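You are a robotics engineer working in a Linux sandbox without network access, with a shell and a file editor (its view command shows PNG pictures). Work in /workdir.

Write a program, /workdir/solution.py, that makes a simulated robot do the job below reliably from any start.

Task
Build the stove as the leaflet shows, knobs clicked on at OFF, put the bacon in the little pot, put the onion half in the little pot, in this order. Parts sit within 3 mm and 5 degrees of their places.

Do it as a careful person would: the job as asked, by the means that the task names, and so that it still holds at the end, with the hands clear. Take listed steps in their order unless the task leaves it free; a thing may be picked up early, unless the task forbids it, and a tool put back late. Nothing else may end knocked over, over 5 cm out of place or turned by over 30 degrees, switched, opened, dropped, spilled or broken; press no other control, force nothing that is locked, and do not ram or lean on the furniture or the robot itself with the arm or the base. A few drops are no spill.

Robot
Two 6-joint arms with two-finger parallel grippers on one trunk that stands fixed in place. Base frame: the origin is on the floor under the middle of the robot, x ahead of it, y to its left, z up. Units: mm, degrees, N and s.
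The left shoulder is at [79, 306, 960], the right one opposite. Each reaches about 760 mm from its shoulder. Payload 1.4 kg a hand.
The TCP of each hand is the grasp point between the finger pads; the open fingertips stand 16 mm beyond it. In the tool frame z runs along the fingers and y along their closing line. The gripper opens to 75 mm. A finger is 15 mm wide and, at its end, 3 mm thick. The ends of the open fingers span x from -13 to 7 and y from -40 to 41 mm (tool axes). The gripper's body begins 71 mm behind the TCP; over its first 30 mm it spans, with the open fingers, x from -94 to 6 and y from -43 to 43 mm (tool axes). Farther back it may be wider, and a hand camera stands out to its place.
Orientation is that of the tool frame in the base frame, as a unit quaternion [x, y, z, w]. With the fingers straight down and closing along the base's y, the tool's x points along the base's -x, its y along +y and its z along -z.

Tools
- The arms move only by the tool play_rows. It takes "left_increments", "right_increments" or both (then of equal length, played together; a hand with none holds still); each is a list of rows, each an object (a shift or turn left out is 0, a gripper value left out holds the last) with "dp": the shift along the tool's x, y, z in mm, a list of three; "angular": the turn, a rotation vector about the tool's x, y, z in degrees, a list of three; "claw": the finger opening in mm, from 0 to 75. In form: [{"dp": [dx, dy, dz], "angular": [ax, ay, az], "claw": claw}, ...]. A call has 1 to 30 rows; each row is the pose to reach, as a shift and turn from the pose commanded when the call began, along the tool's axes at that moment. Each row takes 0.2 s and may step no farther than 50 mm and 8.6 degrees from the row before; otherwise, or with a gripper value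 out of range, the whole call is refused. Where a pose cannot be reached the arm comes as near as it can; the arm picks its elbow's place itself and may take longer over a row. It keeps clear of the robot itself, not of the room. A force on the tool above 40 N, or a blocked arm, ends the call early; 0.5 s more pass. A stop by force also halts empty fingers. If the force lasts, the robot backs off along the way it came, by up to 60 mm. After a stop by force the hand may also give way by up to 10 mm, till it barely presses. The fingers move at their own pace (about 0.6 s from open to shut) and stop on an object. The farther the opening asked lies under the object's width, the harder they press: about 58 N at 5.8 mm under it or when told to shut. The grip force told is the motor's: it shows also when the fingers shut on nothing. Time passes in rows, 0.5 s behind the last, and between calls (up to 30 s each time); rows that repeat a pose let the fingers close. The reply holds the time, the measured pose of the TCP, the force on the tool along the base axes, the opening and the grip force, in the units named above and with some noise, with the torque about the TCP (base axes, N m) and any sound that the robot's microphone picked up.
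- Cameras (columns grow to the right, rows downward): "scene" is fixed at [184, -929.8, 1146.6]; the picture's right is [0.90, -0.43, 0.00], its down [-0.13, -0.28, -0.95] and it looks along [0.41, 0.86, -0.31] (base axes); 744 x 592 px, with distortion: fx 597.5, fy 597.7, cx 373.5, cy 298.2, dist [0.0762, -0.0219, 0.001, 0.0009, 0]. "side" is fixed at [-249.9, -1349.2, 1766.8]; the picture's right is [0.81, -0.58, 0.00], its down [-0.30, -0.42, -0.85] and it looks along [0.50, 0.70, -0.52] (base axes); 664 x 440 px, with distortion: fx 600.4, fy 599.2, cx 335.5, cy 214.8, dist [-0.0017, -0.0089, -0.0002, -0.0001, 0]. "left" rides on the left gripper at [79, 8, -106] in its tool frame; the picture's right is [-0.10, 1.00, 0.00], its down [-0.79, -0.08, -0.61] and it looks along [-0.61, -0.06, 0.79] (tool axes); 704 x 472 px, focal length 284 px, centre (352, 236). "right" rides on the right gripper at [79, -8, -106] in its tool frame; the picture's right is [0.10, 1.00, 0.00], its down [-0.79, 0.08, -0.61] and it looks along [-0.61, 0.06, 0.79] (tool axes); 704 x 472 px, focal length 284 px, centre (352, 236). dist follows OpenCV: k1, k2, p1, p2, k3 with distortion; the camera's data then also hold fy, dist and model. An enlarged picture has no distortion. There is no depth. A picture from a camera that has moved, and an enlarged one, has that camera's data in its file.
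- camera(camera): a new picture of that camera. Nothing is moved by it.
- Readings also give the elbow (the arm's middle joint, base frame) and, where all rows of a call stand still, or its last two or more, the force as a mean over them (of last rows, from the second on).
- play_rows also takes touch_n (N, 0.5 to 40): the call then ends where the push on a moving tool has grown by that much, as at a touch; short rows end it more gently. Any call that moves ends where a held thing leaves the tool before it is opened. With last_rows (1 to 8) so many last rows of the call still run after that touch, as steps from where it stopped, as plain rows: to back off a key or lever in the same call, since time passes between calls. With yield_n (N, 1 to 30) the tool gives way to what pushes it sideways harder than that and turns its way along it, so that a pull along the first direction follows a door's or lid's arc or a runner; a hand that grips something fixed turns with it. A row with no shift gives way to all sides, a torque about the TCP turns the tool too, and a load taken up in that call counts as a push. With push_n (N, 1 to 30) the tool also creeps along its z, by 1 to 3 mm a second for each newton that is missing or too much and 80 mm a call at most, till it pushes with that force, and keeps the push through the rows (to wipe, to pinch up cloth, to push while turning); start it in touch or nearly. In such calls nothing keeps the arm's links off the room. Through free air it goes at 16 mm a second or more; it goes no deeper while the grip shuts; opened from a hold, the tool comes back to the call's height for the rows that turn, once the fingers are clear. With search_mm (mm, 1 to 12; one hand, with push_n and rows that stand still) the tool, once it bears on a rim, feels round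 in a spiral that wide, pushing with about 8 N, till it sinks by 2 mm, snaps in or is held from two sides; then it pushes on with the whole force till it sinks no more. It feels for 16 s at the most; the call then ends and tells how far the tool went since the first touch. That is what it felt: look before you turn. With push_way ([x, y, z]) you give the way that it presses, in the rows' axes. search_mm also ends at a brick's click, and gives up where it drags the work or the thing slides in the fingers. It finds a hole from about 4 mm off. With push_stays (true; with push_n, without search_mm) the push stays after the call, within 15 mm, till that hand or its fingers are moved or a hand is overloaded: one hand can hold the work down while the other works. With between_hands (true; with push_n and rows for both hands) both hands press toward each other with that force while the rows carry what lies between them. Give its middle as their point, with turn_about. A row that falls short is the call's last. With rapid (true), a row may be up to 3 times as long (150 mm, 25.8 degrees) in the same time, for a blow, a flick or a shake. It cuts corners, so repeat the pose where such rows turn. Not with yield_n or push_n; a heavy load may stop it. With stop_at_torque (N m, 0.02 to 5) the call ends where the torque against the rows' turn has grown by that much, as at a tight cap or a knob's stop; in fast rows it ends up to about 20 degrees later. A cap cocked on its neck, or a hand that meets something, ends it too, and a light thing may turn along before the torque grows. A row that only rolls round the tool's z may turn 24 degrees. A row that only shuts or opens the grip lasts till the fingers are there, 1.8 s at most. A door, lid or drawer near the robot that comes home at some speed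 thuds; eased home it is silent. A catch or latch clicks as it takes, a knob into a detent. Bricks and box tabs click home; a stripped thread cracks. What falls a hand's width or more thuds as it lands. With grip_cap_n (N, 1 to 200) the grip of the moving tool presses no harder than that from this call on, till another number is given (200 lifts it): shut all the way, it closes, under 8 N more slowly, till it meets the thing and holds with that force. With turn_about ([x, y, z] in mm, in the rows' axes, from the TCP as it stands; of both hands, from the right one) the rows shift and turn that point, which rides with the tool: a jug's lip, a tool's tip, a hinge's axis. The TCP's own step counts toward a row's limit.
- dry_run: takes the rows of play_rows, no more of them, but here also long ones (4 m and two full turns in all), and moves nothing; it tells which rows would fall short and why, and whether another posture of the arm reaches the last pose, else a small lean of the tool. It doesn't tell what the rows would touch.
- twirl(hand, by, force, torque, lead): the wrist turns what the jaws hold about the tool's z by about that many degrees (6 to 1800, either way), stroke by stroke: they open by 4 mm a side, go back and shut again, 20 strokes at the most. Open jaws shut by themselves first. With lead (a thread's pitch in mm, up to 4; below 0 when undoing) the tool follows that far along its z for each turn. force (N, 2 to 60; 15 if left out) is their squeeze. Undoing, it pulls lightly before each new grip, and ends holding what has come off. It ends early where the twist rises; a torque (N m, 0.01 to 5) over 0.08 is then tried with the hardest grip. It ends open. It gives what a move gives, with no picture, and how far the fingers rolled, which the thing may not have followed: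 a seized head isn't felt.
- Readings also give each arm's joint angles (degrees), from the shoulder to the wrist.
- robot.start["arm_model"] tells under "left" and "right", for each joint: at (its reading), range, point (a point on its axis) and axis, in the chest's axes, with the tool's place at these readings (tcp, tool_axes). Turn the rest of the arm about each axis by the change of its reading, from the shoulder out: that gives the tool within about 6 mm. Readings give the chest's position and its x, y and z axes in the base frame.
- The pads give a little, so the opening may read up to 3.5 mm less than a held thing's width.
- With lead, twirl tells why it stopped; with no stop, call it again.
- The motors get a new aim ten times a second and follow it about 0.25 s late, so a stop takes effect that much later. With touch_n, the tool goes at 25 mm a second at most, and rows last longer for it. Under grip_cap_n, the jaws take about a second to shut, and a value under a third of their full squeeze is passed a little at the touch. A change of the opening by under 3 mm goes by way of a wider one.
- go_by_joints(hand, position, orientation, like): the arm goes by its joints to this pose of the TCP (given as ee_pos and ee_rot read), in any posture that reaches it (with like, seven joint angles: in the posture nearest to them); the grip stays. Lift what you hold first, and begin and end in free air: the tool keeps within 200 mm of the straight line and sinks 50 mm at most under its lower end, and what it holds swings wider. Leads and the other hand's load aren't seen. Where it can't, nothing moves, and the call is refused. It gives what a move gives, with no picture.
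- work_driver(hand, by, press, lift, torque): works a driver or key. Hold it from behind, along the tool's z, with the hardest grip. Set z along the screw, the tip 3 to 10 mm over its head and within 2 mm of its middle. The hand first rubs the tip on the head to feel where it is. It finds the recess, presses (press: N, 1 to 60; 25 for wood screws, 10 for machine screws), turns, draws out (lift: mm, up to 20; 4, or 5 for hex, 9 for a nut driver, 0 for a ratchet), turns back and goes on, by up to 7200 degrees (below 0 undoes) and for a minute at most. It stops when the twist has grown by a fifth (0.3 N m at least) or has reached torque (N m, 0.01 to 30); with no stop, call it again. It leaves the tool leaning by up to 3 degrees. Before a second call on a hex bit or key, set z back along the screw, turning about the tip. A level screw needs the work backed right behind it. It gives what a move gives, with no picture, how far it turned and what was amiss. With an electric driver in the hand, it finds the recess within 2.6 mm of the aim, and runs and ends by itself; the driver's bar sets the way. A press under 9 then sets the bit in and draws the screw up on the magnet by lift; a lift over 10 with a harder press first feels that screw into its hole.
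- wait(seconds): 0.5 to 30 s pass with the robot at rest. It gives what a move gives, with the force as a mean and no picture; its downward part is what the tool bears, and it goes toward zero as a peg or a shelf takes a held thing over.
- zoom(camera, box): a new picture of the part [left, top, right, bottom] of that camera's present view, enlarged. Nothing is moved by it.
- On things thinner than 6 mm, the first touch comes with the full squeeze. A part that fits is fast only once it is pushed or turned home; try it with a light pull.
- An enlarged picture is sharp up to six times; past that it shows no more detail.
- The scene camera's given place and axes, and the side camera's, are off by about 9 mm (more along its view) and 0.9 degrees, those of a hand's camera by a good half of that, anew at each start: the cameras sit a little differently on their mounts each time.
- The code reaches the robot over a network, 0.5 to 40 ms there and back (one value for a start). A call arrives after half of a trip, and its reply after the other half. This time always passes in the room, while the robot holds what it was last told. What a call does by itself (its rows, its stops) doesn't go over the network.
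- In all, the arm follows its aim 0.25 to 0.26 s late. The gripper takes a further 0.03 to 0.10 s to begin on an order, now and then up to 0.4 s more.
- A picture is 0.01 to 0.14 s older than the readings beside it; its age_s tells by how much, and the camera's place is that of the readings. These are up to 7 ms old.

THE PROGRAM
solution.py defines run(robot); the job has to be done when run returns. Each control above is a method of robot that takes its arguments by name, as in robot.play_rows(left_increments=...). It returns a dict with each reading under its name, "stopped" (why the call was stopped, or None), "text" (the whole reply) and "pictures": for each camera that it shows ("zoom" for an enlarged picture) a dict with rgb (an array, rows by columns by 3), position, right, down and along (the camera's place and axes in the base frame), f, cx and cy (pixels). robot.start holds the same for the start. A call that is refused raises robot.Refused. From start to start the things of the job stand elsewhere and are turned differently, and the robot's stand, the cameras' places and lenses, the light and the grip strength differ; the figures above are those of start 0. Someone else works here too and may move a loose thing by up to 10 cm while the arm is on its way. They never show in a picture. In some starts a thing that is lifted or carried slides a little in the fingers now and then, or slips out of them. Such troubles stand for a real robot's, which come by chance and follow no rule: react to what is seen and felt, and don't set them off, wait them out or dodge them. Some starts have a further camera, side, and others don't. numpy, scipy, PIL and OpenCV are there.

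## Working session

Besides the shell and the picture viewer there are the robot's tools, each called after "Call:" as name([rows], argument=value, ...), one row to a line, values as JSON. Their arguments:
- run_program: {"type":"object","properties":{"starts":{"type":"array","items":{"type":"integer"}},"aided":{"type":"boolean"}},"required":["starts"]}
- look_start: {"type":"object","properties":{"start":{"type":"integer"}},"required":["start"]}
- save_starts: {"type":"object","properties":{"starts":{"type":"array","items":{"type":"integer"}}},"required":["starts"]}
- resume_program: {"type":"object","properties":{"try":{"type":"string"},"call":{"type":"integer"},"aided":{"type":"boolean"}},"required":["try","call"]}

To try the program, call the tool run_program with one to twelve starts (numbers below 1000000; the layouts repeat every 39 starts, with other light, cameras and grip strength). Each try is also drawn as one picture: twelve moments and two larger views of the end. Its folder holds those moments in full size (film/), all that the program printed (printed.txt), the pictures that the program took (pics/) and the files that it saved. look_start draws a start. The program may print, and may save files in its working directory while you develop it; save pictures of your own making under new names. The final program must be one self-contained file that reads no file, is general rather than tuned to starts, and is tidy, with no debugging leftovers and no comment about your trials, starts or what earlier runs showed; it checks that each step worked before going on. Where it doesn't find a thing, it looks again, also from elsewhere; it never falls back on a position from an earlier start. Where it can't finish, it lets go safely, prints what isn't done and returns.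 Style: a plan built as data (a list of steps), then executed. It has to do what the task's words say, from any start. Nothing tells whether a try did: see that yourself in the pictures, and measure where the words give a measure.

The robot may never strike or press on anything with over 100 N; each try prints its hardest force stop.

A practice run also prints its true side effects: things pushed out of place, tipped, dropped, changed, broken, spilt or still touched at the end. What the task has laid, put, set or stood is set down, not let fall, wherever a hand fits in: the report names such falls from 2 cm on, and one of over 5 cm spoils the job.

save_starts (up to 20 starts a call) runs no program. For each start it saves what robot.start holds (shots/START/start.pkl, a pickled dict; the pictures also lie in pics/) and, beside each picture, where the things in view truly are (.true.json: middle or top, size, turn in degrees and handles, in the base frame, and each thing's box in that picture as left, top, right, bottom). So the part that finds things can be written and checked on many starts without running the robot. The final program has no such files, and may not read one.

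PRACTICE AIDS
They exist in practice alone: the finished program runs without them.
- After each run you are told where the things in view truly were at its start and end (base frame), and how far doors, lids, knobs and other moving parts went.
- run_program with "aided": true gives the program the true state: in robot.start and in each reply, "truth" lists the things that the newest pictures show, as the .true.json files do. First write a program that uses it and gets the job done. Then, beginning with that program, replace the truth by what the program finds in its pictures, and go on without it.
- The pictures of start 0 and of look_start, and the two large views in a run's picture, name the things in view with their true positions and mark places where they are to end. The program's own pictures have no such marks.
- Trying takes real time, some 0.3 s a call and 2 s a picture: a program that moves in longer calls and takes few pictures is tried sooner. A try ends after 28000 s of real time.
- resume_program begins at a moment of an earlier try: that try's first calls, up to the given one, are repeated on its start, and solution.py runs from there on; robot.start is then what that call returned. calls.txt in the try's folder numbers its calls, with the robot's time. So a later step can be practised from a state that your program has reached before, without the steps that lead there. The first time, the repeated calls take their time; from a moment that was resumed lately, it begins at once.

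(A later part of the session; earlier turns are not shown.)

Call:
run_program(starts=[507,536,521,534,509,518,519,516,522,524,541,545], aided=true)

```text
start 507: the program ran to its end; ended at 816 s after 377 calls; force stops 0; side effects: onion half was let fall 3 cm into its place; picture: runs/051_start507/film.png
truly, at the start (base frame, mm): table stove middle [632.0, 75.0, 775.0], turned -88.0 degrees; alloy ring base middle [485.0, 305.0, 758.0], turned -90.0 degrees; brass flame ring middle [456.0, 82.0, 746.0], turned -32.0 degrees; black flame cover middle [498.0, -145.0, 756.0], turned 89.0 degrees; pan support middle [478.0, 448.0, 774.0], turned -69.0 degrees; alloy ring base middle [466.0, 210.0, 749.0], turned 96.0 degrees; brass flame ring middle [465.0, -63.0, 746.0], turned 143.0 degrees; black flame cover middle [605.0, -153.0, 756.0], turned 65.0 degrees; pan support middle [670.0, 448.0, 774.0], turned -45.0 degrees; little pot middle [693.0, -379.0, 776.0], turned 139.0 degrees; stove knob middle [449.0, -246.0, 762.0], turned 13.0 degrees; stove knob middle [525.0, -262.0, 762.0], turned 9.0 degrees; bacon middle [417.0, -318.0, 758.0], turned 14.0 degrees; little pot top [693.0, -375.0, 752.0], turned -41.0 degrees; onion half middle [541.0, -363.0, 763.0], turned -166.0 degrees; stove grate board middle [600.0, 390.0, 759.0], turned -90.0 degrees
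truly, at the end (base frame, mm): table stove middle [632.0, 75.0, 775.0], turned -88.0 degrees; alloy ring base middle [656.0, 158.0, 806.0], turned -98.0 degrees; brass flame ring middle [662.0, -5.0, 815.0], turned -49.0 degrees; black flame cover middle [655.0, 157.0, 823.0], turned 121.0 degrees; pan support middle [662.0, -5.0, 817.0], turned -88.0 degrees; alloy ring base middle [662.0, -5.0, 806.0], turned 57.0 degrees; brass flame ring middle [656.0, 158.0, 815.0], turned 175.0 degrees; black flame cover middle [661.0, -5.0, 823.0], turned 77.0 degrees; pan support middle [656.0, 159.0, 817.0], turned -88.0 degrees; little pot middle [662.0, -3.0, 870.0], turned -91.0 degrees; stove knob middle [554.0, 118.0, 809.0], turned -87.0 degrees; stove knob middle [558.0, 28.0, 809.0], turned -87.0 degrees; bacon middle [687.0, -14.0, 859.0], turned 121.0 degrees; little pot top [662.0, -3.0, 846.0], turned 89.0 degrees; onion half middle [633.0, -13.0, 860.0], turned -138.0 degrees
truly, parts that move: green mailer front wall turns from 90 (shut) to 0 (open) degrees: 0 at the start, 0 to 0 on the way, 0 at the end
the bacon does not show in the hand as it was taken

start 536: the program ran to its end; ended at 725 s after 356 calls; force stops 0; side effects: bacon was let fall 2 cm into its place; picture: runs/051_start536/film.png
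truly, at the start (base frame, mm): table stove middle [635.0, 75.0, 775.0], turned -90.0 degrees; alloy ring base middle [450.0, 326.0, 758.0], turned -7.0 degrees; brass flame ring middle [579.0, 300.0, 755.0], turned 20.0 degrees; black flame cover middle [543.0, -150.0, 756.0], turned 177.0 degrees; pan support middle [494.0, 527.0, 772.0], turned 85.0 degrees; alloy ring base middle [477.0, 226.0, 749.0], turned -2.0 degrees; brass flame ring middle [469.0, 12.0, 746.0], turned 96.0 degrees; black flame cover middle [433.0, -160.0, 753.0], turned -103.0 degrees; pan support middle [670.0, 448.0, 774.0], turned -45.0 degrees; little pot middle [674.0, -291.0, 777.0], turned -89.0 degrees; stove knob middle [402.0, -262.0, 753.0], turned 65.0 degrees; stove knob middle [532.0, -241.0, 762.0], turned -50.0 degrees; bacon middle [491.0, -392.0, 758.0], turned -13.0 degrees; little pot top [674.0, -291.0, 753.0], turned 91.0 degrees; onion half middle [562.0, -361.0, 763.0], turned -38.0 degrees; stove grate board middle [600.0, 390.0, 759.0], turned -90.0 degrees
truly, at the end (base frame, mm): table stove middle [635.0, 75.0, 775.0], turned -90.0 degrees; alloy ring base middle [662.0, 157.0, 806.0], turned -29.0 degrees; brass flame ring middle [663.0, -7.0, 815.0], turned -8.0 degrees; black flame cover middle [662.0, 156.0, 823.0], turned -175.0 degrees; pan support middle [663.0, 158.0, 817.0], turned 0.0 degrees; alloy ring base middle [663.0, -7.0, 806.0], turned -35.0 degrees; brass flame ring middle [662.0, 156.0, 815.0], turned 115.0 degrees; black flame cover middle [662.0, -7.0, 823.0], turned -84.0 degrees; pan support middle [663.0, -6.0, 817.0], turned -90.0 degrees; little pot middle [664.0, -7.0, 870.0], turned -88.0 degrees; stove knob middle [559.0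, 30.0, 809.0], turned -89.0 degrees; stove knob middle [559.0, 120.0, 809.0], turned -89.0 degrees; bacon middle [663.0, -35.0, 859.0], turned 40.0 degrees; little pot top [664.0, -7.0, 846.0], turned 92.0 degrees; onion half middle [699.0, -10.0, 870.0], turned -9.0 degrees; stove grate board middle [600.0, 390.0, 759.0], turned -90.0 degrees
the little pot does not sit right

start 521: the program ran to its end; ended at 530 s after 259 calls; force stops 0; side effects: none; picture: runs/051_start521/film.png
truly, at the start (base frame, mm): table stove middle [535.0, 125.0, 775.0], turned -90.0 degrees; alloy ring base middle [366.0, 278.0, 749.0], turned -99.0 degrees; brass flame ring middle [589.0, 332.0, 755.0], turned -6.0 degrees; black flame cover middle [470.0, -98.0, 756.0], turned -90.0 degrees; pan support middle [412.0, 498.0, 774.0], turned -45.0 degrees; alloy ring base middle [360.0, 185.0, 749.0], turned 157.0 degrees; brass flame ring middle [377.0, -161.0, 755.0], turned -4.0 degrees; black flame cover middle [362.0, 53.0, 747.0], turned -12.0 degrees; pan support middle [583.0, 543.0, 774.0], turned 85.0 degrees; little pot middle [568.0, -238.0, 777.0], turned -90.0 degrees; stove knob middle [295.0, -82.0, 753.0], turned -161.0 degrees; stove knob middle [443.0, -178.0, 762.0], turned -90.0 degrees; bacon middle [377.0, -225.0, 762.0], turned -161.0 degrees; little pot top [568.0, -238.0, 753.0], turned 90.0 degrees; onion half middle [448.0, -265.0, 763.0], turned -90.0 degrees; little pot board middle [500.0, -190.0, 759.0], turned -90.0 degrees
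truly, at the end (base frame, mm): table stove middle [535.0, 125.0, 775.0], turned -90.0 degrees; alloy ring base middle [563.0, 43.0, 806.0], turned -60.0 degrees; brass flame ring middle [564.0, 43.0, 815.0], turned -7.0 degrees; black flame cover middle [563.0, 206.0, 823.0], turned -61.0 degrees; pan support middle [563.0, 207.0, 817.0], turned -90.0 degrees; alloy ring base middle [562.0, 207.0, 806.0], turned 176.0 degrees; brass flame ring middle [563.0, 207.0, 815.0], turned 35.0 degrees; black flame cover middle [564.0, 43.0, 823.0], turned 7.0 degrees; pan support middle [564.0, 43.0, 817.0], turned 0.0 degrees; little pot middle [563.0, 44.0, 870.0], turned -91.0 degrees; stove knob middle [459.0, 170.0, 809.0], turned -92.0 degrees; stove knob middle [459.0, 80.0, 809.0], turned -91.0 degrees; bacon middle [569.0, 18.0, 859.0], turned -150.0 degrees; little pot top [563.0, 44.0, 846.0], turned 89.0 degrees; onion half middle [586.0, 64.0, 860.0], turned -29.0 degrees; stove grate board middle [500.0, 440.0, 759.0], turned -90.0 degrees

start 534: the program ran to its end; ended at 589 s after 287 calls; force stops 0; side effects: none; picture: runs/051_start534/film.png
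truly, at the start (base frame, mm): table stove middle [554.0, 76.0, 775.0], turned -89.0 degrees; alloy ring base middle [494.0, 317.0, 758.0], turned -136.0 degrees; brass flame ring middle [370.0, 238.0, 746.0], turned 137.0 degrees; black flame cover middle [470.0, -148.0, 756.0], turned -90.0 degrees; pan support middle [363.0, 475.0, 774.0], turned -135.0 degrees; alloy ring base middle [360.0, 45.0, 749.0], turned -30.0 degrees; brass flame ring middle [341.0, 156.0, 746.0], turned 88.0 degrees; black flame cover middle [360.0, -50.0, 747.0], turned -123.0 degrees; pan support middle [565.0, 462.0, 774.0], turned -43.0 degrees; little pot middle [568.0, -288.0, 777.0], turned -90.0 degrees; stove knob middle [330.0, -248.0, 759.0], turned 4.0 degrees; stove knob middle [421.0, -218.0, 762.0], turned 130.0 degrees; bacon middle [341.0, -432.0, 753.0], turned 68.0 degrees; little pot top [568.0, -288.0, 753.0], turned 90.0 degrees; onion half middle [422.0, -337.0, 763.0], turned -121.0 degrees; stove grate board middle [497.0, 401.0, 759.0], turned -88.0 degrees
truly, at the end (base frame, mm): table stove middle [554.0, 76.0, 775.0], turned -89.0 degrees; alloy ring base middle [583.0, -5.0, 806.0], turned -176.0 degrees; brass flame ring middle [580.0, 159.0, 815.0], turned -173.0 degrees; black flame cover middle [579.0, 158.0, 823.0], turned -31.0 degrees; pan support middle [583.0, -4.0, 817.0], turned -179.0 degrees; alloy ring base middle [580.0, 159.0, 806.0], turned -24.0 degrees; brass flame ring middle [582.0, -4.0, 815.0], turned 57.0 degrees; black flame cover middle [583.0, -4.0, 823.0], turned -94.0 degrees; pan support middle [580.0, 160.0, 817.0], turned -89.0 degrees; little pot middle [584.0, -4.0, 870.0], turned -89.0 degrees; stove knob middle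 [479.0, 30.0, 809.0], turned -91.0 degrees; stove knob middle [477.0, 120.0, 809.0], turned -90.0 degrees; bacon middle [554.0, -9.0, 859.0], turned 112.0 degrees; little pot top [584.0, -4.0, 846.0], turned 91.0 degrees; onion half middle [601.0, 0.0, 860.0], turned -82.0 degrees; stove grate board middle [497.0, 401.0, 759.0], turned -88.0 degrees
the alloy base is not where it was
the little pot does not sit right

start 509: the program ran to its end; ended at 666 s after 338 calls; force stops 0; side effects: none; picture: runs/051_start509/film.png
truly, at the start (base frame, mm): table stove middle [418.0, 173.0, 775.0], turned 93.0 degrees; alloy ring base middle [285.0, 405.0, 758.0], turned -90.0 degrees; brass flame ring middle [513.0, 398.0, 755.0], turned -46.0 degrees; black flame cover middle [235.0, -198.0, 755.0], turned -121.0 degrees; pan support middle [282.0, 549.0, 774.0], turned -175.0 degrees; alloy ring base middle [377.0, 405.0, 758.0], turned -90.0 degrees; brass flame ring middle [237.0, 158.0, 746.0], turned -59.0 degrees; black flame cover middle [462.0, -48.0, 756.0], turned -90.0 degrees; pan support middle [470.0, 548.0, 774.0], turned -45.0 degrees; little pot middle [468.0, -188.0, 777.0], turned -90.0 degrees; stove knob middle [232.0, -117.0, 760.0], turned 58.0 degrees; stove knob middle [343.0, -128.0, 762.0], turned -90.0 degrees; bacon middle [258.0, -317.0, 753.0], turned -105.0 degrees; little pot top [468.0, -188.0, 753.0], turned 90.0 degrees; onion half middle [350.0, -266.0, 763.0], turned -143.0 degrees; little pot board middle [400.0, -140.0, 759.0], turned -90.0 degrees
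truly, at the end (base frame, mm): table stove middle [418.0, 173.0, 775.0], turned 93.0 degrees; alloy ring base middle [386.0, 253.0, 806.0], turned -155.0 degrees; brass flame ring middle [394.0, 90.0, 815.0], turned -72.0 degrees; black flame cover middle [385.0, 252.0, 823.0], turned -87.0 degrees; pan support middle [394.0, 91.0, 817.0], turned 93.0 degrees; alloy ring base middle [394.0, 90.0, 806.0], turned -145.0 degrees; brass flame ring middle [385.0, 253.0, 815.0], turned -54.0 degrees; black flame cover middle [394.0, 90.0, 823.0], turned -75.0 degrees; pan support middle [385.0, 254.0, 817.0], turned -87.0 degrees; little pot middle [385.0, 253.0, 870.0], turned -86.0 degrees; stove knob middle [492.0, 222.0, 809.0], turned 92.0 degrees; stove knob middle [496.0, 132.0, 809.0], turned 93.0 degrees; bacon middle [391.0, 229.0, 859.0], turned -62.0 degrees; little pot top [385.0, 253.0, 846.0], turned 94.0 degrees; onion half middle [408.0, 272.0, 860.0], turned -36.0 degrees; stove grate board middle [400.0, 490.0, 759.0], turned -90.0 degrees
the left arm did not get there: stopped in row 15 (left hand): the held thing left the tool; the commanded pose is now the measured one
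the little pot does not sit right

start 518: the program ran to its end; ended at 769 s after 368 calls; force stops 0; side effects: none; picture: runs/051_start518/film.png
truly, at the start (base frame, mm): table stove middle [435.0, 275.0, 775.0], turned -90.0 degrees; alloy ring base middle [228.0, 430.0, 749.0], turned -135.0 degrees; brass flame ring middle [391.0, 495.0, 755.0], turned -46.0 degrees; black flame cover middle [461.0, 30.0, 756.0], turned 143.0 degrees; pan support middle [283.0, 681.0, 774.0], turned 109.0 degrees; alloy ring base middle [264.0, 307.0, 749.0], turned 143.0 degrees; brass flame ring middle [282.0, 52.0, 755.0], turned -90.0 degrees; black flame cover middle [261.0, 149.0, 747.0], turned 157.0 degrees; pan support middle [470.0, 648.0, 774.0], turned -45.0 degrees; little pot middle [481.0, -139.0, 777.0], turned -166.0 degrees; stove knob middle [247.0, -49.0, 762.0], turned -123.0 degrees; stove knob middle [343.0, -28.0, 762.0], turned -90.0 degrees; bacon middle [263.0, -188.0, 758.0], turned -13.0 degrees; little pot top [481.0, -139.0, 753.0], turned 14.0 degrees; onion half middle [348.0, -115.0, 763.0], turned -90.0 degrees; little pot board middle [400.0, -40.0, 759.0], turned -90.0 degrees
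truly, at the end (base frame, mm): table stove middle [435.0, 275.0, 775.0], turned -90.0 degrees; alloy ring base middle [463.0, 357.0, 806.0], turned -156.0 degrees; brass flame ring middle [463.0, 358.0, 815.0], turned -66.0 degrees; black flame cover middle [463.0, 357.0, 823.0], turned -178.0 degrees; pan support middle [462.0, 357.0, 817.0], turned 90.0 degrees; alloy ring base middle [462.0, 193.0, 806.0], turned 123.0 degrees; brass flame ring middle [462.0, 193.0, 815.0], turned -51.0 degrees; black flame cover middle [462.0, 193.0, 823.0], turned -144.0 degrees; pan support middle [462.0, 192.0, 817.0], turned -90.0 degrees; little pot middle [460.0, 192.0, 870.0], turned -90.0 degrees; stove knob middle [359.0, 230.0, 809.0], turned -92.0 degrees; stove knob middle [359.0, 320.0, 809.0], turned -92.0 degrees; bacon middle [490.0, 181.0, 859.0], turned 70.0 degrees; little pot top [460.0, 192.0, 846.0], turned 90.0 degrees; onion half middle [451.0, 194.0, 860.0], turned -161.0 degrees; stove grate board middle [400.0, 590.0, 759.0], turned -90.0 degrees
the fingers did not close on the alloy base
the alloy base is not where it was
the little pot does not sit right

start 519: the program ran to its end; ended at 628 s after 293 calls; force stops 0; side effects: none; picture: runs/051_start519/film.png
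truly, at the start (base frame, mm): table stove middle [435.0, 125.0, 775.0], turned -90.0 degrees; alloy ring base middle [305.0, 441.0, 758.0], turned 3.0 degrees; brass flame ring middle [514.0, 337.0, 755.0], turned -106.0 degrees; black flame cover middle [370.0, -98.0, 756.0], turned -90.0 degrees; pan support middle [277.0, 570.0, 771.0], turned -103.0 degrees; alloy ring base middle [266.0, 207.0, 749.0], turned -135.0 degrees; brass flame ring middle [273.0, 78.0, 746.0], turned -61.0 degrees; black flame cover middle [258.0, -65.0, 756.0], turned -15.0 degrees; pan support middle [441.0, 516.0, 774.0], turned 92.0 degrees; little pot middle [468.0, -238.0, 777.0], turned -90.0 degrees; stove knob middle [258.0, -147.0, 762.0], turned -82.0 degrees; stove knob middle [343.0, -178.0, 762.0], turned -90.0 degrees; bacon middle [222.0, -203.0, 753.0], turned 89.0 degrees; little pot top [468.0, -238.0, 753.0], turned 90.0 degrees; onion half middle [353.0, -318.0, 763.0], turned 160.0 degrees; stove grate board middle [400.0, 440.0, 759.0], turned -90.0 degrees
truly, at the end (base frame, mm): table stove middle [435.0, 125.0, 775.0], turned -90.0 degrees; alloy ring base middle [463.0, 207.0, 806.0], turned -36.0 degrees; brass flame ring middle [463.0, 44.0, 815.0], turned -136.0 degrees; black flame cover middle [463.0, 44.0, 823.0], turned -59.0 degrees; pan support middle [463.0, 208.0, 817.0], turned -180.0 degrees; alloy ring base middle [463.0, 44.0, 806.0], turned -165.0 degrees; brass flame ring middle [463.0, 207.0, 815.0], turned 9.0 degrees; black flame cover middle [462.0, 207.0, 823.0], turned 25.0 degrees; pan support middle [463.0, 44.0, 817.0], turned 0.0 degrees; little pot middle [463.0, 43.0, 870.0], turned -90.0 degrees; stove knob middle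 [359.0, 80.0, 809.0], turned -89.0 degrees; stove knob middle [359.0, 170.0, 809.0], turned -89.0 degrees; bacon middle [437.0, 51.0, 859.0], turned 160.0 degrees; little pot top [463.0, 43.0, 846.0], turned 90.0 degrees; onion half middle [481.0, 49.0, 860.0], turned 140.0 degrees; stove grate board middle [400.0, 440.0, 759.0], turned -90.0 degrees
the black cover does not sit right

start 516: the program ran to its end; ended at 588 s after 273 calls; force stops 0; side effects: none; picture: runs/051_start516/film.png
truly, at the start (base frame, mm): table stove middle [485.0, 125.0, 775.0], turned -90.0 degrees; alloy ring base middle [335.0, 355.0, 758.0], turned -90.0 degrees; brass flame ring middle [512.0, 338.0, 755.0], turned -78.0 degrees; black flame cover middle [573.0, -109.0, 756.0], turned 26.0 degrees; pan support middle [326.0, 568.0, 771.0], turned 88.0 degrees; alloy ring base middle [289.0, 219.0, 749.0], turned 130.0 degrees; brass flame ring middle [271.0, -97.0, 746.0], turned -165.0 degrees; black flame cover middle [320.0, 55.0, 747.0], turned -156.0 degrees; pan support middle [520.0, 498.0, 774.0], turned -45.0 degrees; little pot middle [540.0, -246.0, 777.0], turned -89.0 degrees; stove knob middle [251.0, -255.0, 753.0], turned 69.0 degrees; stove knob middle [410.0, -100.0, 762.0], turned 64.0 degrees; bacon middle [342.0, -247.0, 762.0], turned -143.0 degrees; little pot top [540.0, -246.0, 753.0], turned 91.0 degrees; onion half middle [417.0, -249.0, 763.0], turned -3.0 degrees; little pot board middle [471.0, -199.0, 759.0], turned -89.0 degrees
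truly, at the end (base frame, mm): table stove middle [485.0, 125.0, 775.0], turned -90.0 degrees; alloy ring base middle [512.0, 207.0, 806.0], turned -110.0 degrees; brass flame ring middle [514.0, 43.0, 815.0], turned -97.0 degrees; black flame cover middle [515.0, 43.0, 823.0], turned 36.0 degrees; pan support middle [513.0, 208.0, 817.0], turned 0.0 degrees; alloy ring base middle [514.0, 43.0, 806.0], turned 100.0 degrees; brass flame ring middle [513.0, 207.0, 815.0], turned -115.0 degrees; black flame cover middle [513.0, 207.0, 823.0], turned -115.0 degrees; pan support middle [514.0, 44.0, 817.0], turned -90.0 degrees; little pot middle [513.0, 44.0, 870.0], turned -90.0 degrees; stove knob middle [409.0, 80.0, 809.0], turned -90.0 degrees; stove knob middle [409.0, 170.0, 809.0], turned -89.0 degrees; bacon middle [531.0, 27.0, 859.0], turned -130.0 degrees; little pot top [513.0, 44.0, 846.0], turned 90.0 degrees; onion half middle [519.0, 71.0, 860.0], turned 39.0 degrees; stove grate board middle [450.0, 440.0, 759.0], turned -90.0 degrees

start 522: the program ran to its end; ended at 535 s after 261 calls; force stops 0; side effects: none; picture: runs/051_start522/film.png
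truly, at the start (base frame, mm): table stove middle [485.0, 225.0, 775.0], turned -90.0 degrees; alloy ring base middle [353.0, 511.0, 758.0], turned -96.0 degrees; brass flame ring middle [572.0, 437.0, 755.0], turned 118.0 degrees; black flame cover middle [302.0, 146.0, 747.0], turned 104.0 degrees; pan support middle [354.0, 630.0, 774.0], turned -178.0 degrees; alloy ring base middle [427.0, 455.0, 758.0], turned -90.0 degrees; brass flame ring middle [314.0, 303.0, 746.0], turned 30.0 degrees; black flame cover middle [551.0, 2.0, 756.0], turned -62.0 degrees; pan support middle [520.0, 696.0, 771.0], turned -14.0 degrees; little pot middle [518.0, -138.0, 777.0], turned -90.0 degrees; stove knob middle [273.0, 44.0, 753.0], turned 9.0 degrees; stove knob middle [413.0, -12.0, 762.0], turned 18.0 degrees; bacon middle [299.0, -148.0, 762.0], turned 92.0 degrees; little pot top [518.0, -138.0, 753.0], turned 90.0 degrees; onion half middle [401.0, -100.0, 763.0], turned -75.0 degrees; stove grate board middle [450.0, 540.0, 759.0], turned -90.0 degrees
truly, at the end (base frame, mm): table stove middle [485.0, 225.0, 775.0], turned -90.0 degrees; alloy ring base middle [513.0, 307.0, 806.0], turned -135.0 degrees; brass flame ring middle [513.0, 144.0, 815.0], turned 99.0 degrees; black flame cover middle [513.0, 307.0, 823.0], turned 154.0 degrees; pan support middle [513.0, 308.0, 817.0], turned 179.0 degrees; alloy ring base middle [513.0, 144.0, 806.0], turned -129.0 degrees; brass flame ring middle [513.0, 307.0, 815.0], turned -10.0 degrees; black flame cover middle [513.0, 144.0, 823.0], turned -42.0 degrees; pan support middle [512.0, 144.0, 817.0], turned -90.0 degrees; little pot middle [513.0, 142.0, 870.0], turned -89.0 degrees; stove knob middle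 [409.0, 180.0, 809.0], turned -92.0 degrees; stove knob middle [409.0, 270.0, 809.0], turned -91.0 degrees; bacon middle [487.0, 150.0, 859.0], turned 159.0 degrees; little pot top [513.0, 142.0, 846.0], turned 91.0 degrees; onion half middle [531.0, 138.0, 860.0], turned -45.0 degrees; stove grate board middle [450.0, 540.0, 759.0], turned -90.0 degrees

start 524: the program ran to its end; ended at 628 s after 312 calls; force stops 0; side effects: none; picture: runs/051_start524/film.png
truly, at the start (base frame, mm): table stove middle [443.0, 224.0, 775.0], turned -89.0 degrees; alloy ring base middle [320.0, 489.0, 758.0], turned 32.0 degrees; brass flame ring middle [418.0, 441.0, 755.0], turned 165.0 degrees; black flame cover middle [404.0, 9.0, 756.0], turned -81.0 degrees; pan support middle [284.0, 657.0, 772.0], turned -167.0 degrees; alloy ring base middle [240.0, 287.0, 749.0], turned 91.0 degrees; brass flame ring middle [241.0, -234.0, 751.0], turned -76.0 degrees; black flame cover middle [492.0, -4.0, 756.0], turned -77.0 degrees; pan support middle [470.0, 598.0, 774.0], turned -45.0 degrees; little pot middle [468.0, -138.0, 777.0], turned -90.0 degrees; stove knob middle [220.0, -99.0, 753.0], turned 27.0 degrees; stove knob middle [361.0, -110.0, 762.0], turned 143.0 degrees; bacon middle [278.0, -165.0, 762.0], turned -78.0 degrees; little pot top [468.0, -138.0, 753.0], turned 90.0 degrees; onion half middle [343.0, -197.0, 763.0], turned -169.0 degrees; little pot board middle [400.0, -90.0, 759.0], turned -90.0 degrees
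truly, at the end (base frame, mm): table stove middle [443.0, 224.0, 775.0], turned -89.0 degrees; alloy ring base middle [469.0, 307.0, 806.0], turned 3.0 degrees; brass flame ring middle [469.0, 307.0, 815.0], turned 126.0 degrees; black flame cover middle [469.0, 307.0, 823.0], turned -50.0 degrees; pan support middle [469.0, 308.0, 817.0], turned 91.0 degrees; alloy ring base middle [473.0, 144.0, 806.0], turned 142.0 degrees; brass flame ring middle [472.0, 144.0, 815.0], turned -52.0 degrees; black flame cover middle [472.0, 144.0, 823.0], turned -66.0 degrees; pan support middle [472.0, 144.0, 817.0], turned -89.0 degrees; little pot middle [474.0, 143.0, 870.0], turned -87.0 degrees; stove knob middle [368.0, 178.0, 809.0], turned -89.0 degrees; stove knob middle [366.0, 268.0, 809.0], turned -90.0 degrees; bacon middle [447.0, 152.0, 859.0], turned -20.0 degrees; little pot top [474.0, 143.0, 846.0], turned 93.0 degrees; onion half middle [494.0, 138.0, 860.0], turned -130.0 degrees; stove grate board middle [400.0, 540.0, 759.0], turned -90.0 degrees
the left arm did not get there: out of reach
the left arm did not get there: out of reach

start 541: the program ran to its end; ended at 544 s after 272 calls; force stops 0; side effects: none; picture: runs/051_start541/film.png
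truly, at the start (base frame, mm): table stove middle [435.0, 275.0, 775.0], turned -90.0 degrees; alloy ring base middle [269.0, 345.0, 749.0], turned -109.0 degrees; brass flame ring middle [414.0, 581.0, 755.0], turned 82.0 degrees; black flame cover middle [344.0, 48.0, 756.0], turned 46.0 degrees; pan support middle [264.0, 672.0, 774.0], turned -111.0 degrees; alloy ring base middle [271.0, 511.0, 758.0], turned 60.0 degrees; brass flame ring middle [265.0, 142.0, 746.0], turned -25.0 degrees; black flame cover middle [519.0, 37.0, 756.0], turned -153.0 degrees; pan support middle [445.0, 713.0, 774.0], turned -165.0 degrees; little pot middle [472.0, -102.0, 777.0], turned -93.0 degrees; stove knob middle [218.0, 8.0, 753.0], turned 47.0 degrees; stove knob middle [349.0, -37.0, 762.0], turned -93.0 degrees; bacon middle [312.0, -149.0, 762.0], turned -45.0 degrees; little pot top [472.0, -102.0, 753.0], turned 87.0 degrees; onion half middle [346.0, -89.0, 763.0], turned 92.0 degrees; little pot board middle [406.0, -51.0, 759.0], turned -93.0 degrees
truly, at the end (base frame, mm): table stove middle [435.0, 275.0, 775.0], turned -90.0 degrees; alloy ring base middle [463.0, 194.0, 806.0], turned 139.0 degrees; brass flame ring middle [464.0, 193.0, 815.0], turned 12.0 degrees; black flame cover middle [462.0, 356.0, 823.0], turned 56.0 degrees; pan support middle [463.0, 358.0, 817.0], turned -90.0 degrees; alloy ring base middle [462.0, 357.0, 806.0], turned -9.0 degrees; brass flame ring middle [462.0, 356.0, 815.0], turned 24.0 degrees; black flame cover middle [463.0, 193.0, 823.0], turned -152.0 degrees; pan support middle [463.0, 193.0, 817.0], turned 89.0 degrees; little pot middle [464.0, 193.0, 870.0], turned -90.0 degrees; stove knob middle [359.0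, 230.0, 809.0], turned -92.0 degrees; stove knob middle [359.0, 320.0, 809.0], turned -89.0 degrees; bacon middle [436.0, 200.0, 859.0], turned -20.0 degrees; little pot top [464.0, 193.0, 846.0], turned 90.0 degrees; onion half middle [484.0, 187.0, 860.0], turned 133.0 degrees; stove grate board middle [390.0, 593.0, 759.0], turned -90.0 degrees
the left arm did not get there: stopped in row 9 (left hand): the held thing left the tool; the commanded pose is now the measured one

start 545: the program ran to its end; ended at 579 s after 267 calls; force stops 0; side effects: none; picture: runs/051_start545/film.png
truly, at the start (base frame, mm): table stove middle [441.0, 222.0, 775.0], turned -89.0 degrees; alloy ring base middle [261.0, 336.0, 749.0], turned 93.0 degrees; brass flame ring middle [480.0, 455.0, 755.0], turned -90.0 degrees; black flame cover middle [276.0, 84.0, 747.0], turned -7.0 degrees; pan support middle [275.0, 675.0, 771.0], turned -46.0 degrees; alloy ring base middle [335.0, 442.0, 758.0], turned -119.0 degrees; brass flame ring middle [259.0, 233.0, 746.0], turned -80.0 degrees; black flame cover middle [275.0, -274.0, 747.0], turned -54.0 degrees; pan support middle [470.0, 598.0, 774.0], turned -45.0 degrees; little pot middle [490.0, -154.0, 777.0], turned -101.0 degrees; stove knob middle [298.0, 10.0, 762.0], turned 162.0 degrees; stove knob middle [397.0, -6.0, 762.0], turned 24.0 degrees; bacon middle [215.0, -102.0, 753.0], turned -179.0 degrees; little pot top [490.0, -154.0, 753.0], turned 79.0 degrees; onion half middle [364.0, -195.0, 763.0], turned -33.0 degrees; little pot board middle [400.0, -90.0, 759.0], turned -90.0 degrees
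truly, at the end (base frame, mm): table stove middle [441.0, 222.0, 775.0], turned -89.0 degrees; alloy ring base middle [470.0, 141.0, 806.0], turned 5.0 degrees; brass flame ring middle [467.0, 305.0, 815.0], turned -108.0 degrees; black flame cover middle [467.0, 305.0, 823.0], turned 74.0 degrees; pan support middle [467.0, 306.0, 817.0], turned -89.0 degrees; alloy ring base middle [467.0, 305.0, 806.0], turned -157.0 degrees; brass flame ring middle [469.0, 141.0, 815.0], turned -118.0 degrees; black flame cover middle [469.0, 141.0, 823.0], turned -3.0 degrees; pan support middle [471.0, 142.0, 817.0], turned -179.0 degrees; little pot middle [471.0, 141.0, 870.0], turned -89.0 degrees; stove knob middle [365.0, 266.0, 809.0], turned -87.0 degrees; stove knob middle [366.0, 176.0, 809.0], turned -91.0 degrees; bacon middle [452.0, 121.0, 859.0], turned -142.0 degrees; little pot top [471.0, 141.0, 846.0], turned 91.0 degrees; onion half middle [500.0, 132.0, 860.0], turned 40.0 degrees; stove grate board middle [400.0, 540.0, 759.0], turned -90.0 degrees
the knob is not where it was
```

```bash
cd /workdir; ls runs/051_start507 | head -20; ls tools dev; cat tools/land.py | head -30; for s in 507 518 536 534 509; do echo == $s; grep -h "little pot" runs/051_start$s/dbg.txt | grep -v "candidate\|survey\| leg\|STEP" | cut -c1-140; done
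```

```text
calls.txt
dbg.txt
film
film.png
log.pkl
pics
printed.txt
solution.py
dev:
__pycache__
armerr.pkl
ba.py
debug.py
exp.py
finger.pkl
inject.py
kin.py
load.py
load_old.py
par1.pkl
par2.pkl
par3.pkl
shapes0.py
t2.py
t_197.py
t_197b.py
t_arm.py
t_ba.py
t_ba2.py
t_ba3.py
t_bac.py
t_band.py
t_bias.py
t_blk2.py
t_blk3.py
t_block.py
t_board.py
t_cal2.py
t_calls.py
t_cand.py
t_check.py
t_col.py
t_col2.py
t_dry.py
t_find.py
t_fing.py
t_fit.py
t_fits.py
t_follow.py
t_food2.py
t_food3.py
t_food4.py
t_food5.py
t_foodgap.py
t_foodpath.py
t_gamma.py
t_hand.py
t_hand2.py
t_hand3.py
t_hand4.py
t_hand5.py
t_hand6.py
t_inhand.py
t_j3.py
t_j4.py
t_lead.py
t_meet.py
t_mem.py
t_nom.py
t_nudge.py
t_nudge2.py
t_offline_pot.py
t_plan.py
t_plan_old.py
t_plan_pot.py
t_pot.py
t_pot2.py
t_pot3.py
t_potbias.py
t_potbias2.py
t_potbias3.py
t_potbias4.py
t_potchecks.py
t_potchk.py
t_potchk2.py
t_potchk3.py
t_potchk4.py
t_potdeep.py
t_potdeep2.py
t_potdeep3.py
t_potmodel.py
t_potmove.py
t_potslide.py
t_probes.py
t_reg.py
t_reg2.py
t_show.py
t_still.py
t_survey.py
t_sv.py
t_trans.py
t_view.py
t_x.py
t_yaw.py
x_dry.py
x_fine.py
x_pot.py
x_probe.py
x_survey.py

tools:
acc.py
build.py
dbg.sh
ed.py
endchk.py
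foodlow.py
land.py
lay.py
mont.py
plot.py
potacc.py
scores.py
slides.py
slides2.py
stat.py
takes.py
unused.py
import re,glob,sys,numpy as np
rows=[]
for f in sorted(sum([glob.glob(f'/workdir/runs/{p}/dbg.txt') for p in sys.argv[1:]],[])):
    leg=None; first=False
    for l in open(f):
        if l.startswith(' leg'):
            m=re.match(r' leg (.*) (left|right) (\S+) tilt (\S+) final (\w+)',l); leg=m.groups(); n=0
        elif 'in hand' in l: first=True; n+=1; cur=None
        elif 'TROUBLE' in l: first=False; cur=None
        elif 'lowered' in l and leg and leg[4]=='True':
            v=[float(x) for x in re.search(r'\[(.*?)\]',l).group(1).split()]
            if first: cur=[f.split('/')[-2],leg[0],leg[1],float(leg[3]),n,v[0],v[1],v[2],v[2]]; rows.append(cur); first=False
            elif cur: cur[-1]=v[2]
for k in ('knob','alloy base','brass ring','black cover','pan support'):
    R=[r for r in rows if r[1]==k]; thr={'knob':6,'alloy base':7}.get(k,3)
    print(k,len(R),'stuck at first',sum(r[7]>thr for r in R),'stuck after push',sum(r[8]>thr for r in R),'rms miss',np.sqrt(np.mean([r[5]**2+r[6]**2 for r in R])).round(2),'mean',np.mean([r[5:7] for r in R],0).round(2))
    for r in R:
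        if r[7]>thr: print('    ',*r)
== 507
   examine #14 little pot 0.56 0 [ -4.13  -1.65   0.1    9.14   3.96 -41.83] lean 9.74 z 745.83
   inspect #57 little pot 0.65 251 [ 1.46 -2.89  4.47  0.34 -0.25  0.15] lean 10.08 z 750.30
   in hand #58 little pot 0.59 196 [-3.01 -2.83  7.77  5.1  -2.7   0.83] lean 3.63 z 758.77
   inspect #59 little pot 0.68 206 [-0.84 -1.46  5.09 -0.21  0.42 -0.  ] lean 0.47 z 750.86
   in hand #60 little pot 0.57 173 [ 0.02  3.23  4.83 -4.27 -0.51  0.42] lean 3.54 z 853.11
   check #61 little pot 0.63 297 [-1.26  0.13  0.17 -0.3  -0.18 -1.71] lean 0.35 z 843.01
      TRUE little pot [-1.97  0.22] z 870.00 yaw -1.00 tilt 0
   check #72 little pot 0.62 297 [-1.82 -1.05  0.35 -0.4  -0.2  -3.35] lean 0.45 z 842.99
      TRUE little pot [-3.   -0.74] z 870.00 yaw -3.00 tilt 0
   check #73 little pot 0.71 278 [-1.81  0.96 -0.59 -0.1   0.15 -2.69] lean 0.18 z 842.04
      TRUE little pot [-3.   -0.74] z 870.00 yaw -3.00 tilt 0
== 518
   examine #14 little pot 0.68 0 [-4.03  0.69 -0.87  0.53 -0.07 13.38] lean 0.53 z 745.57
   inspect #53 little pot 0.65 218 [-1.62 -1.74  4.26 -0.67  0.67  0.  ] lean 0.68 z 749.82
   in hand #54 little pot 0.56 180 [-2.81 -0.51  4.58 -3.43 -0.33 -3.29] lean 1.56 z 851.93
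   in hand #55 little pot 0.57 179 [-0.39 -0.08  0.35  0.43 -0.71  0.18] lean 1.24 z 872.06
   in hand #56 little pot 0.59 181 [-1.11  0.43  0.9  -0.14 -1.68 -0.08] lean 3.55 z 841.25
   check #57 little pot 0.59 310 [ 3.91 -7.42  0.15 -0.2  -0.25 -2.96] lean 0.32 z 842.67
      TRUE little pot [ 4. -8.] z 870.00 yaw -3.00 tilt 0
   check #58 little pot 0.62 283 [  4.04  -7.25   0.33  -0.37   0.63 177.2 ] lean 0.47 z 843.10
      TRUE little pot [ 4. -8.] z 870.00 yaw -3.00 tilt 0
TROUBLE the little pot does not sit right
   inspect #59 little pot 0.65 305 [ 1.69  0.08 -0.2  -0.09 -0.98 -0.35] lean 0.64 z 842.91
   in hand #60 little pot 0.65 199 [-0.38 -2.49  1.92  1.44  0.65  1.87] lean 1.61 z 862.46
   in hand #61 little pot 0.62 198 [ 0.11 -0.21 -0.1   0.11  0.07  0.09] lean 0.26 z 868.42
   check #62 little pot 0.65 305 [ 1.01 -2.15 -0.19  0.63 -0.02  0.37] lean 0.63 z 842.84
      TRUE little pot [ 1. -3.] z 870.00 yaw 0.00 tilt 0
   check #63 little pot 0.63 292 [   0.66   -1.72   -0.45   -0.59    0.96 -179.39] lean 0.72 z 842.44
      TRUE little pot [ 1. -3.] z 870.00 yaw 0.00 tilt 0
   check #70 little pot 0.62 295 [ 0.97 -2.   -0.45  0.59  0.16  0.46] lean 0.61 z 842.87
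      TRUE little pot [ 1. -3.] z 870.00 yaw 0.00 tilt 0
   check #71 little pot 0.63 298 [ 0.24 -1.51 -0.93  0.63  0.63  1.  ] lean 0.89 z 842.30
      TRUE little pot [ 1. -3.] z 870.00 yaw 0.00 tilt 0
== 536
   examine #14 little pot 0.62 0 [ 1.43 -1.37 -0.45 -0.62 -0.19 89.98] lean 0.59 z 753.88
   inspect #57 little pot 0.63 173 [ 0.31 -0.87 -0.25 -0.24  0.67 -0.  ] lean 0.54 z 753.63
   in hand #58 little pot 0.61 152 [ 2.62  3.45  1.12 -2.19  0.87  2.64] lean 4.39 z 854.96
   check #59 little pot 0.64 302 [  -2.28    1.51   -0.23   -0.1    -0.58 -179.65] lean 0.37 z 845.80
      TRUE little pot [-2.  1.] z 870.00 yaw 0.00 tilt 0
   check #60 little pot 0.66 258 [-2.01  2.51 -0.57 -0.24  0.4   0.93] lean 0.46 z 845.51
      TRUE little pot [-2.  1.] z 870.00 yaw 0.00 tilt 0
   check #61 little pot 0.60 305 [-3.1   1.86 -0.6  -0.24  0.03  0.15] lean 0.24 z 845.66
      TRUE little pot [-2.  1.] z 870.00 yaw 0.00 tilt 0
TROUBLE the little pot does not sit right
   inspect #62 little pot 0.63 203 [ 0.76  1.06  1.93  0.1  -0.   -0.  ] lean 0.27 z 847.59
   in hand #63 little pot 0.48 148 [ 1.37  3.54  3.04 -2.35 -1.33  2.56] lean 3.51 z 859.10
   check #64 little pot 0.62 302 [-0.4   0.92 -0.52 -0.44  0.21  1.44] lean 0.49 z 845.63
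      TRUE little pot [0. 1.] z 870.00 yaw 2.00 tilt 0
   check #73 little pot 0.65 300 [  -0.48    0.8    -0.63   -0.52   -0.68 -178.32] lean 0.55 z 845.96
      TRUE little pot [0. 1.] z 870.00 yaw 2.00 tilt 0
== 534
   examine #14 little pot 0.66 0 [-0.1  -0.02 -0.01 -0.44 -0.35 89.22] lean 0.51 z 748.11
   inspect #50 little pot 0.65 253 [-2.73 -2.97  1.84 -0.13  0.69 -0.  ] lean 0.27 z 749.95
   in hand #51 little pot 0.64 178 [ 0.18  2.57  3.25 -2.67  0.02  0.57] lean 2.89 z 857.67
   check #52 little pot 0.66 268 [  -2.1    -0.55   -0.36   -0.22   -0.15 -179.42] lean 0.17 z 841.61
      TRUE little pot [-2.52 -1.38] z 870.00 yaw 0.00 tilt 0
   check #53 little pot 0.60 285 [  -1.28   -1.82    0.74   -0.06   -0.66 -179.93] lean 0.43 z 842.95
      TRUE little pot [-2.52 -1.38] z 870.00 yaw 0.00 tilt 0
   check #54 little pot 0.62 274 [-1.34 -1.53  0.12 -0.19 -0.33 -0.24] lean 0.38 z 842.53
      TRUE little pot [-2.52 -1.38] z 870.00 yaw 0.00 tilt 0
TROUBLE the little pot does not sit right
   inspect #55 little pot 0.62 245 [ 0.6  -0.1   1.15  0.15  0.1  -0.  ] lean 0.34 z 843.68
   in hand #56 little pot 0.66 176 [-0.74  2.7   5.58 -4.31 -0.21 -1.38] lean 2.77 z 856.58
   check #57 little pot 0.65 268 [-0.88  0.69 -0.44 -0.12  0.16  0.26] lean 0.20 z 842.12
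      TRUE little pot [-1.49  0.6 ] z 870.00 yaw 0.00 tilt 0
   check #64 little pot 0.66 280 [  -0.78    0.38   -0.33   -0.15   -0.25 -179.76] lean 0.18 z 842.58
      TRUE little pot [-1.49  0.6 ] z 870.00 yaw 0.00 tilt 0
== 509
   examine #14 little pot 0.76 0 [ 1.26 -0.13 -2.3   0.19  0.28 91.32] lean 0.30 z 754.53
   inspect #50 little pot 0.62 254 [ 4.07  1.32  2.65  0.59 -0.35  1.12] lean 0.53 z 757.17
   inspect #51 little pot 0.62 270 [ 1.09  1.43  0.65  0.59  0.13 -1.37] lean 0.60 z 757.82
   inspect #54 little pot 0.64 257 [-0.79 -1.7  -2.15 -0.73  0.73 -0.61] lean 0.41 z 755.97
   in hand #55 little pot 0.68 190 [ 3.6  -2.64  8.27  3.55  0.56  1.12] lean 2.94 z 858.76
   check #56 little pot 0.62 304 [-0.54 -1.44 -0.5  -1.15 -0.    0.1 ] lean 1.15 z 847.90
      TRUE little pot [-0.49 -1.23] z 870.00 yaw 0.00 tilt 0
   check #57 little pot 0.66 286 [-0.32 -1.16  0.38 -1.03 -0.39  0.5 ] lean 1.11 z 848.95
      TRUE little pot [-0.49 -1.23] z 870.00 yaw 0.00 tilt 0
   check #58 little pot 0.62 281 [ 0.33 -1.73  0.95 -1.61 -0.55  0.48] lean 1.71 z 849.66
      TRUE little pot [-0.49 -1.23] z 870.00 yaw 0.00 tilt 0
TROUBLE the little pot does not sit right
   inspect #59 little pot 0.62 307 [-0.94  0.28 -1.34 -0.76  0.69 -0.54] lean 0.86 z 848.32
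   in hand #60 little pot 0.61 216 [-1.59 -2.17  2.44  1.99 -0.63  1.34] lean 2.09 z 867.88
   in hand #61 little pot 0.62 217 [-0.04 -0.05  0.03 -0.12 -0.04 -0.02] lean 0.75 z 869.07
   in hand #62 little pot 0.63 217 [-0.01 -0.01  0.05 -0.03 -0.02  0.06] lean 1.02 z 868.34
   check #63 little pot 0.65 306 [ 0.59  1.37 -0.12 -1.18  0.12  0.87] lean 1.19 z 848.98
      TRUE little pot [-0.38  0.77] z 870.00 yaw 1.00 tilt 0
   check #70 little pot 0.62 313 [ 0.5   1.52 -0.08 -1.16  0.05  0.86] lean 1.16 z 849.31
      TRUE little pot [-0.38  0.77] z 870.00 yaw 1.00 tilt 0
```

```bash
cd /workdir; export OMP_NUM_THREADS=1 OPENBLAS_NUM_THREADS=1; cat tools/potacc.py tools/endchk.py; cat dev/t_potchk4.py | head -60; sed -n '/STEP put the bacon/,$p' runs/051_start507/dbg.txt | cut -c1-170 | grep -v "   stove\|kept/slid"
```

```text
import glob,re,sys
import numpy as np
num=r'-?\d+\.?\d*'
for f in sorted(sum((glob.glob(f'/workdir/runs/{p}/dbg.txt') for p in sys.argv[1:]),[])):
    lines=open(f).read().splitlines(); low=None; food=False
    for i,l in enumerate(lines):
        if 'lowered' in l: low=[float(x) for x in re.findall(num,l)][:3]
        if 'leg little pot' in l: leg=l
        if re.search(r'check #\d+ little pot',l) and i+1<len(lines) and 'TRUE' in lines[i+1]:
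            m=[float(x) for x in re.findall(num,l[l.index('['):])]; t=[float(x) for x in re.findall(num,lines[i+1][lines[i+1].index('['):])]
            print(f.split('/')[-2],leg.split()[3],'low',low[:2],'meas %.1f %.1f z %.1f yaw %.1f'%(m[0],m[1],m[2],m[5]),'true %.1f %.1f yaw %.0f'%(t[0],t[1],t[3]),'|t| %.1f'%np.hypot(*t[:2]),'err %.1f %.1f'%(m[0]-t[0],m[1]-t[1]))
"""end state by the last truths that the aided looks logged"""
exec(open('/workdir/dev/load.py').read())
for d in sorted(sum((glob.glob(f'/workdir/runs/{p}') for p in sys.argv[1:]),[])):
    run=d.split('/')[-1]; L=getlog(run); out=[]
    T=L['looks'][-1]['truth'] or []
    st=[t for t in T if t['name']=='table stove']; p=[t for t in T if t['name']=='little pot']
    if st and p:
        S=pose(rot_z(st[0]['yaw']),(*st[0]['centre'][:2],792)); off=carry(inverse(S),p[0]['centre'])[:2]-BURNERS[1]
        print(run,'pot',off,'%.1f'%length(off),'yaw',wrap(p[0]['yaw']-st[0]['yaw'],180))
exec(open('/workdir/dev/load.py').read())
E=[]
for d in pickle.load(open('/tmp/potchk.pkl','rb')):
    f,S=d['f'],d['S']; sight=f['frame'][:3,3]-f['view'][:3,3]
    level,sunk=sight*[1,1,0],f['expected'][2,3]+POT_SEEMS_HIGHER-f['frame'][2,3]
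    p=f['frame'][:3,3]-(level*sunk/-sight[2]-POT_SEEMS_NEARER*unit(level))
    E.append(rot_z(heading(sight)).T[:2,:2]@(p-carry(S,(*d['true'],0)))[:2])
E=np.array(E); print(E.mean(0),E.std(0),np.linalg.norm(E,axis=1).max())
STEP put the bacon in the little pot 680.73
 leg bacon right 29.74 tilt 22.00 final True [ -7.5   23.29 142.44 -23.79  75.7  -16.73] [ 28.06  54.6   59.48  11.78 102.15 -11.96]
   inspect #62 bacon 0.71 203 [ 0.98 -3.38  4.04 -2.54  4.98 -1.21] lean 13.80 z 745.68
 leg bacon right 26.82 tilt 22.00 final True [ -5.84  22.75 136.79 -13.07  79.88 -16.24] [ 28.06  54.6   59.48  11.78 102.15 -11.96]
   take miss [ 0.84 -1.47  0.76 -0.28 -0.26 -0.32]
   gripped 27.90 30.00 9.60 [ 0.55 -1.81 -0.36 -0.21 -0.27 -0.5 ]
   in hand #63 bacon 0.41 124 [-1.38  0.17 -0.51  1.39  0.26  1.59] lean 35.91 z 924.69
TROUBLE the bacon does not show in the hand as it was taken
   line up [ 0.    1.97  0.    0.21 -0.12  0.  ]
   line up [ 0.    1.83  0.    0.14 -0.13  0.  ]
   lowered [ 7.4  -1.15  7.39 -0.32 -1.96  0.09] (-3.50 0.20 6.50)
   lowered [ 7.19 -0.83  5.9  -0.24 -1.83  0.14] (-5.00 -0.10 8.80)
STEP put the bacon in the little pot 766.98
 leg bacon right 39.01 tilt 44.00 final True [ 11.47  28.59 128.02   6.4  134.67  86.98] [25.17 63.47 48.28  9.01 91.14 -9.26]
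   inspect #64 bacon 0.70 192 [-2.17 -0.74 -4.7   2.22 -1.19 -0.21] lean 17.24 z 747.05
 leg bacon right 36.85 tilt 44.00 final True [ 10.38  28.04 130.46   2.72 132.55  86.69] [25.17 63.47 48.28  9.01 91.14 -9.26]
   take miss [ 0.15  0.75 -0.4  -0.13  0.28  0.47]
   gripped 36.20 38.00 9.00 [ 0.62  0.93 -0.19 -0.12  0.2   0.5 ]
   in hand #65 bacon 0.74 140 [-1.11 -1.28  1.84  3.54 -2.69 -1.16] lean 21.61 z 921.50
   line up [ 0.    0.63  0.   -0.89  0.19  0.  ]
   line up [ 0.    0.63  0.   -0.41 -0.04  0.  ]
   line up [ 0.    0.68  0.    0.43 -0.04  0.  ]
   line up [ 0.    0.67  0.    0.09 -0.03  0.  ]
   lowered [-1.28 -0.92  0.86 -0.01  0.17  0.06] (-0.10 -0.90 1.20)
   check #66 bacon 0.58 0 [-12.6   -1.2  -16.67  13.6   13.66 -88.47] lean 0.61 z 846.60
STEP put the onion half in the little pot 835.09
 leg onion half right 64.67 tilt 50.00 final True [ -6.29  41.95 118.4  -29.46  92.81   2.23] [27.23 56.59 51.14 23.37 95.19  4.88]
   inspect #67 onion half 0.61 87 [-1.12 -3.13  6.44 -0.09  0.18 -0.  ] lean 0.18 z 749.59
 leg onion half right 58.69 tilt 50.00 final True [ -6.79  40.66 118.52 -28.17  92.39   1.95] [27.23 56.59 51.14 23.37 95.19  4.88]
   take miss [ 0.57  0.27  0.51 -0.09 -0.1  -0.03]
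   gripped 39.10 44 11.90 [ 0.48  0.28  0.19 -0.09 -0.08 -0.03]
   in hand #68 onion half 0.76 41 [-0.02  0.13  0.08 -0.11  0.39 -0.21] lean 0.20 z 923.02
   line up [ 0.    0.72  0.    0.2  -0.1   0.  ]
   line up [ 0.    0.76  0.    0.23 -0.11  0.  ]
   line up [ 0.    0.73  0.   -0.21 -0.12  0.  ]
   line up [ 0.    0.81  0.    0.04 -0.12  0.  ]
   lowered [ 1.86  0.37  4.07 -0.08 -0.35  0.23] (0.90 0.10 1.40)
   lowered [-1.78 -1.6  -8.14 -0.7   0.87  0.22] (-4.40 -2.50 -0.30)
   check #69 onion half 0.29 0 [ -6.49  -2.51 -36.17   3.58  -2.56 -29.95] lean 4.35 z 849.57
   check #70 onion half 0.32 0 [ -7.42  -0.18 -43.7  -14.66 -14.45 -29.72] lean 20.35 z 842.13
   check #71 onion half 0.41 0 [ -2.4   -2.91 -37.02  -1.06  -0.08 -30.  ] lean 1.05 z 848.69
STEP see that the little pot still sits right 896.39
   check #72 little pot 0.62 297 [-1.82 -1.05  0.35 -0.4  -0.2  -3.35] lean 0.45 z 842.99
      TRUE little pot [-3.   -0.74] z 870.00 yaw -3.00 tilt 0
   check #73 little pot 0.71 278 [-1.81  0.96 -0.59 -0.1   0.15 -2.69] lean 0.18 z 842.04
      TRUE little pot [-3.   -0.74] z 870.00 yaw -3.00 tilt 0
```

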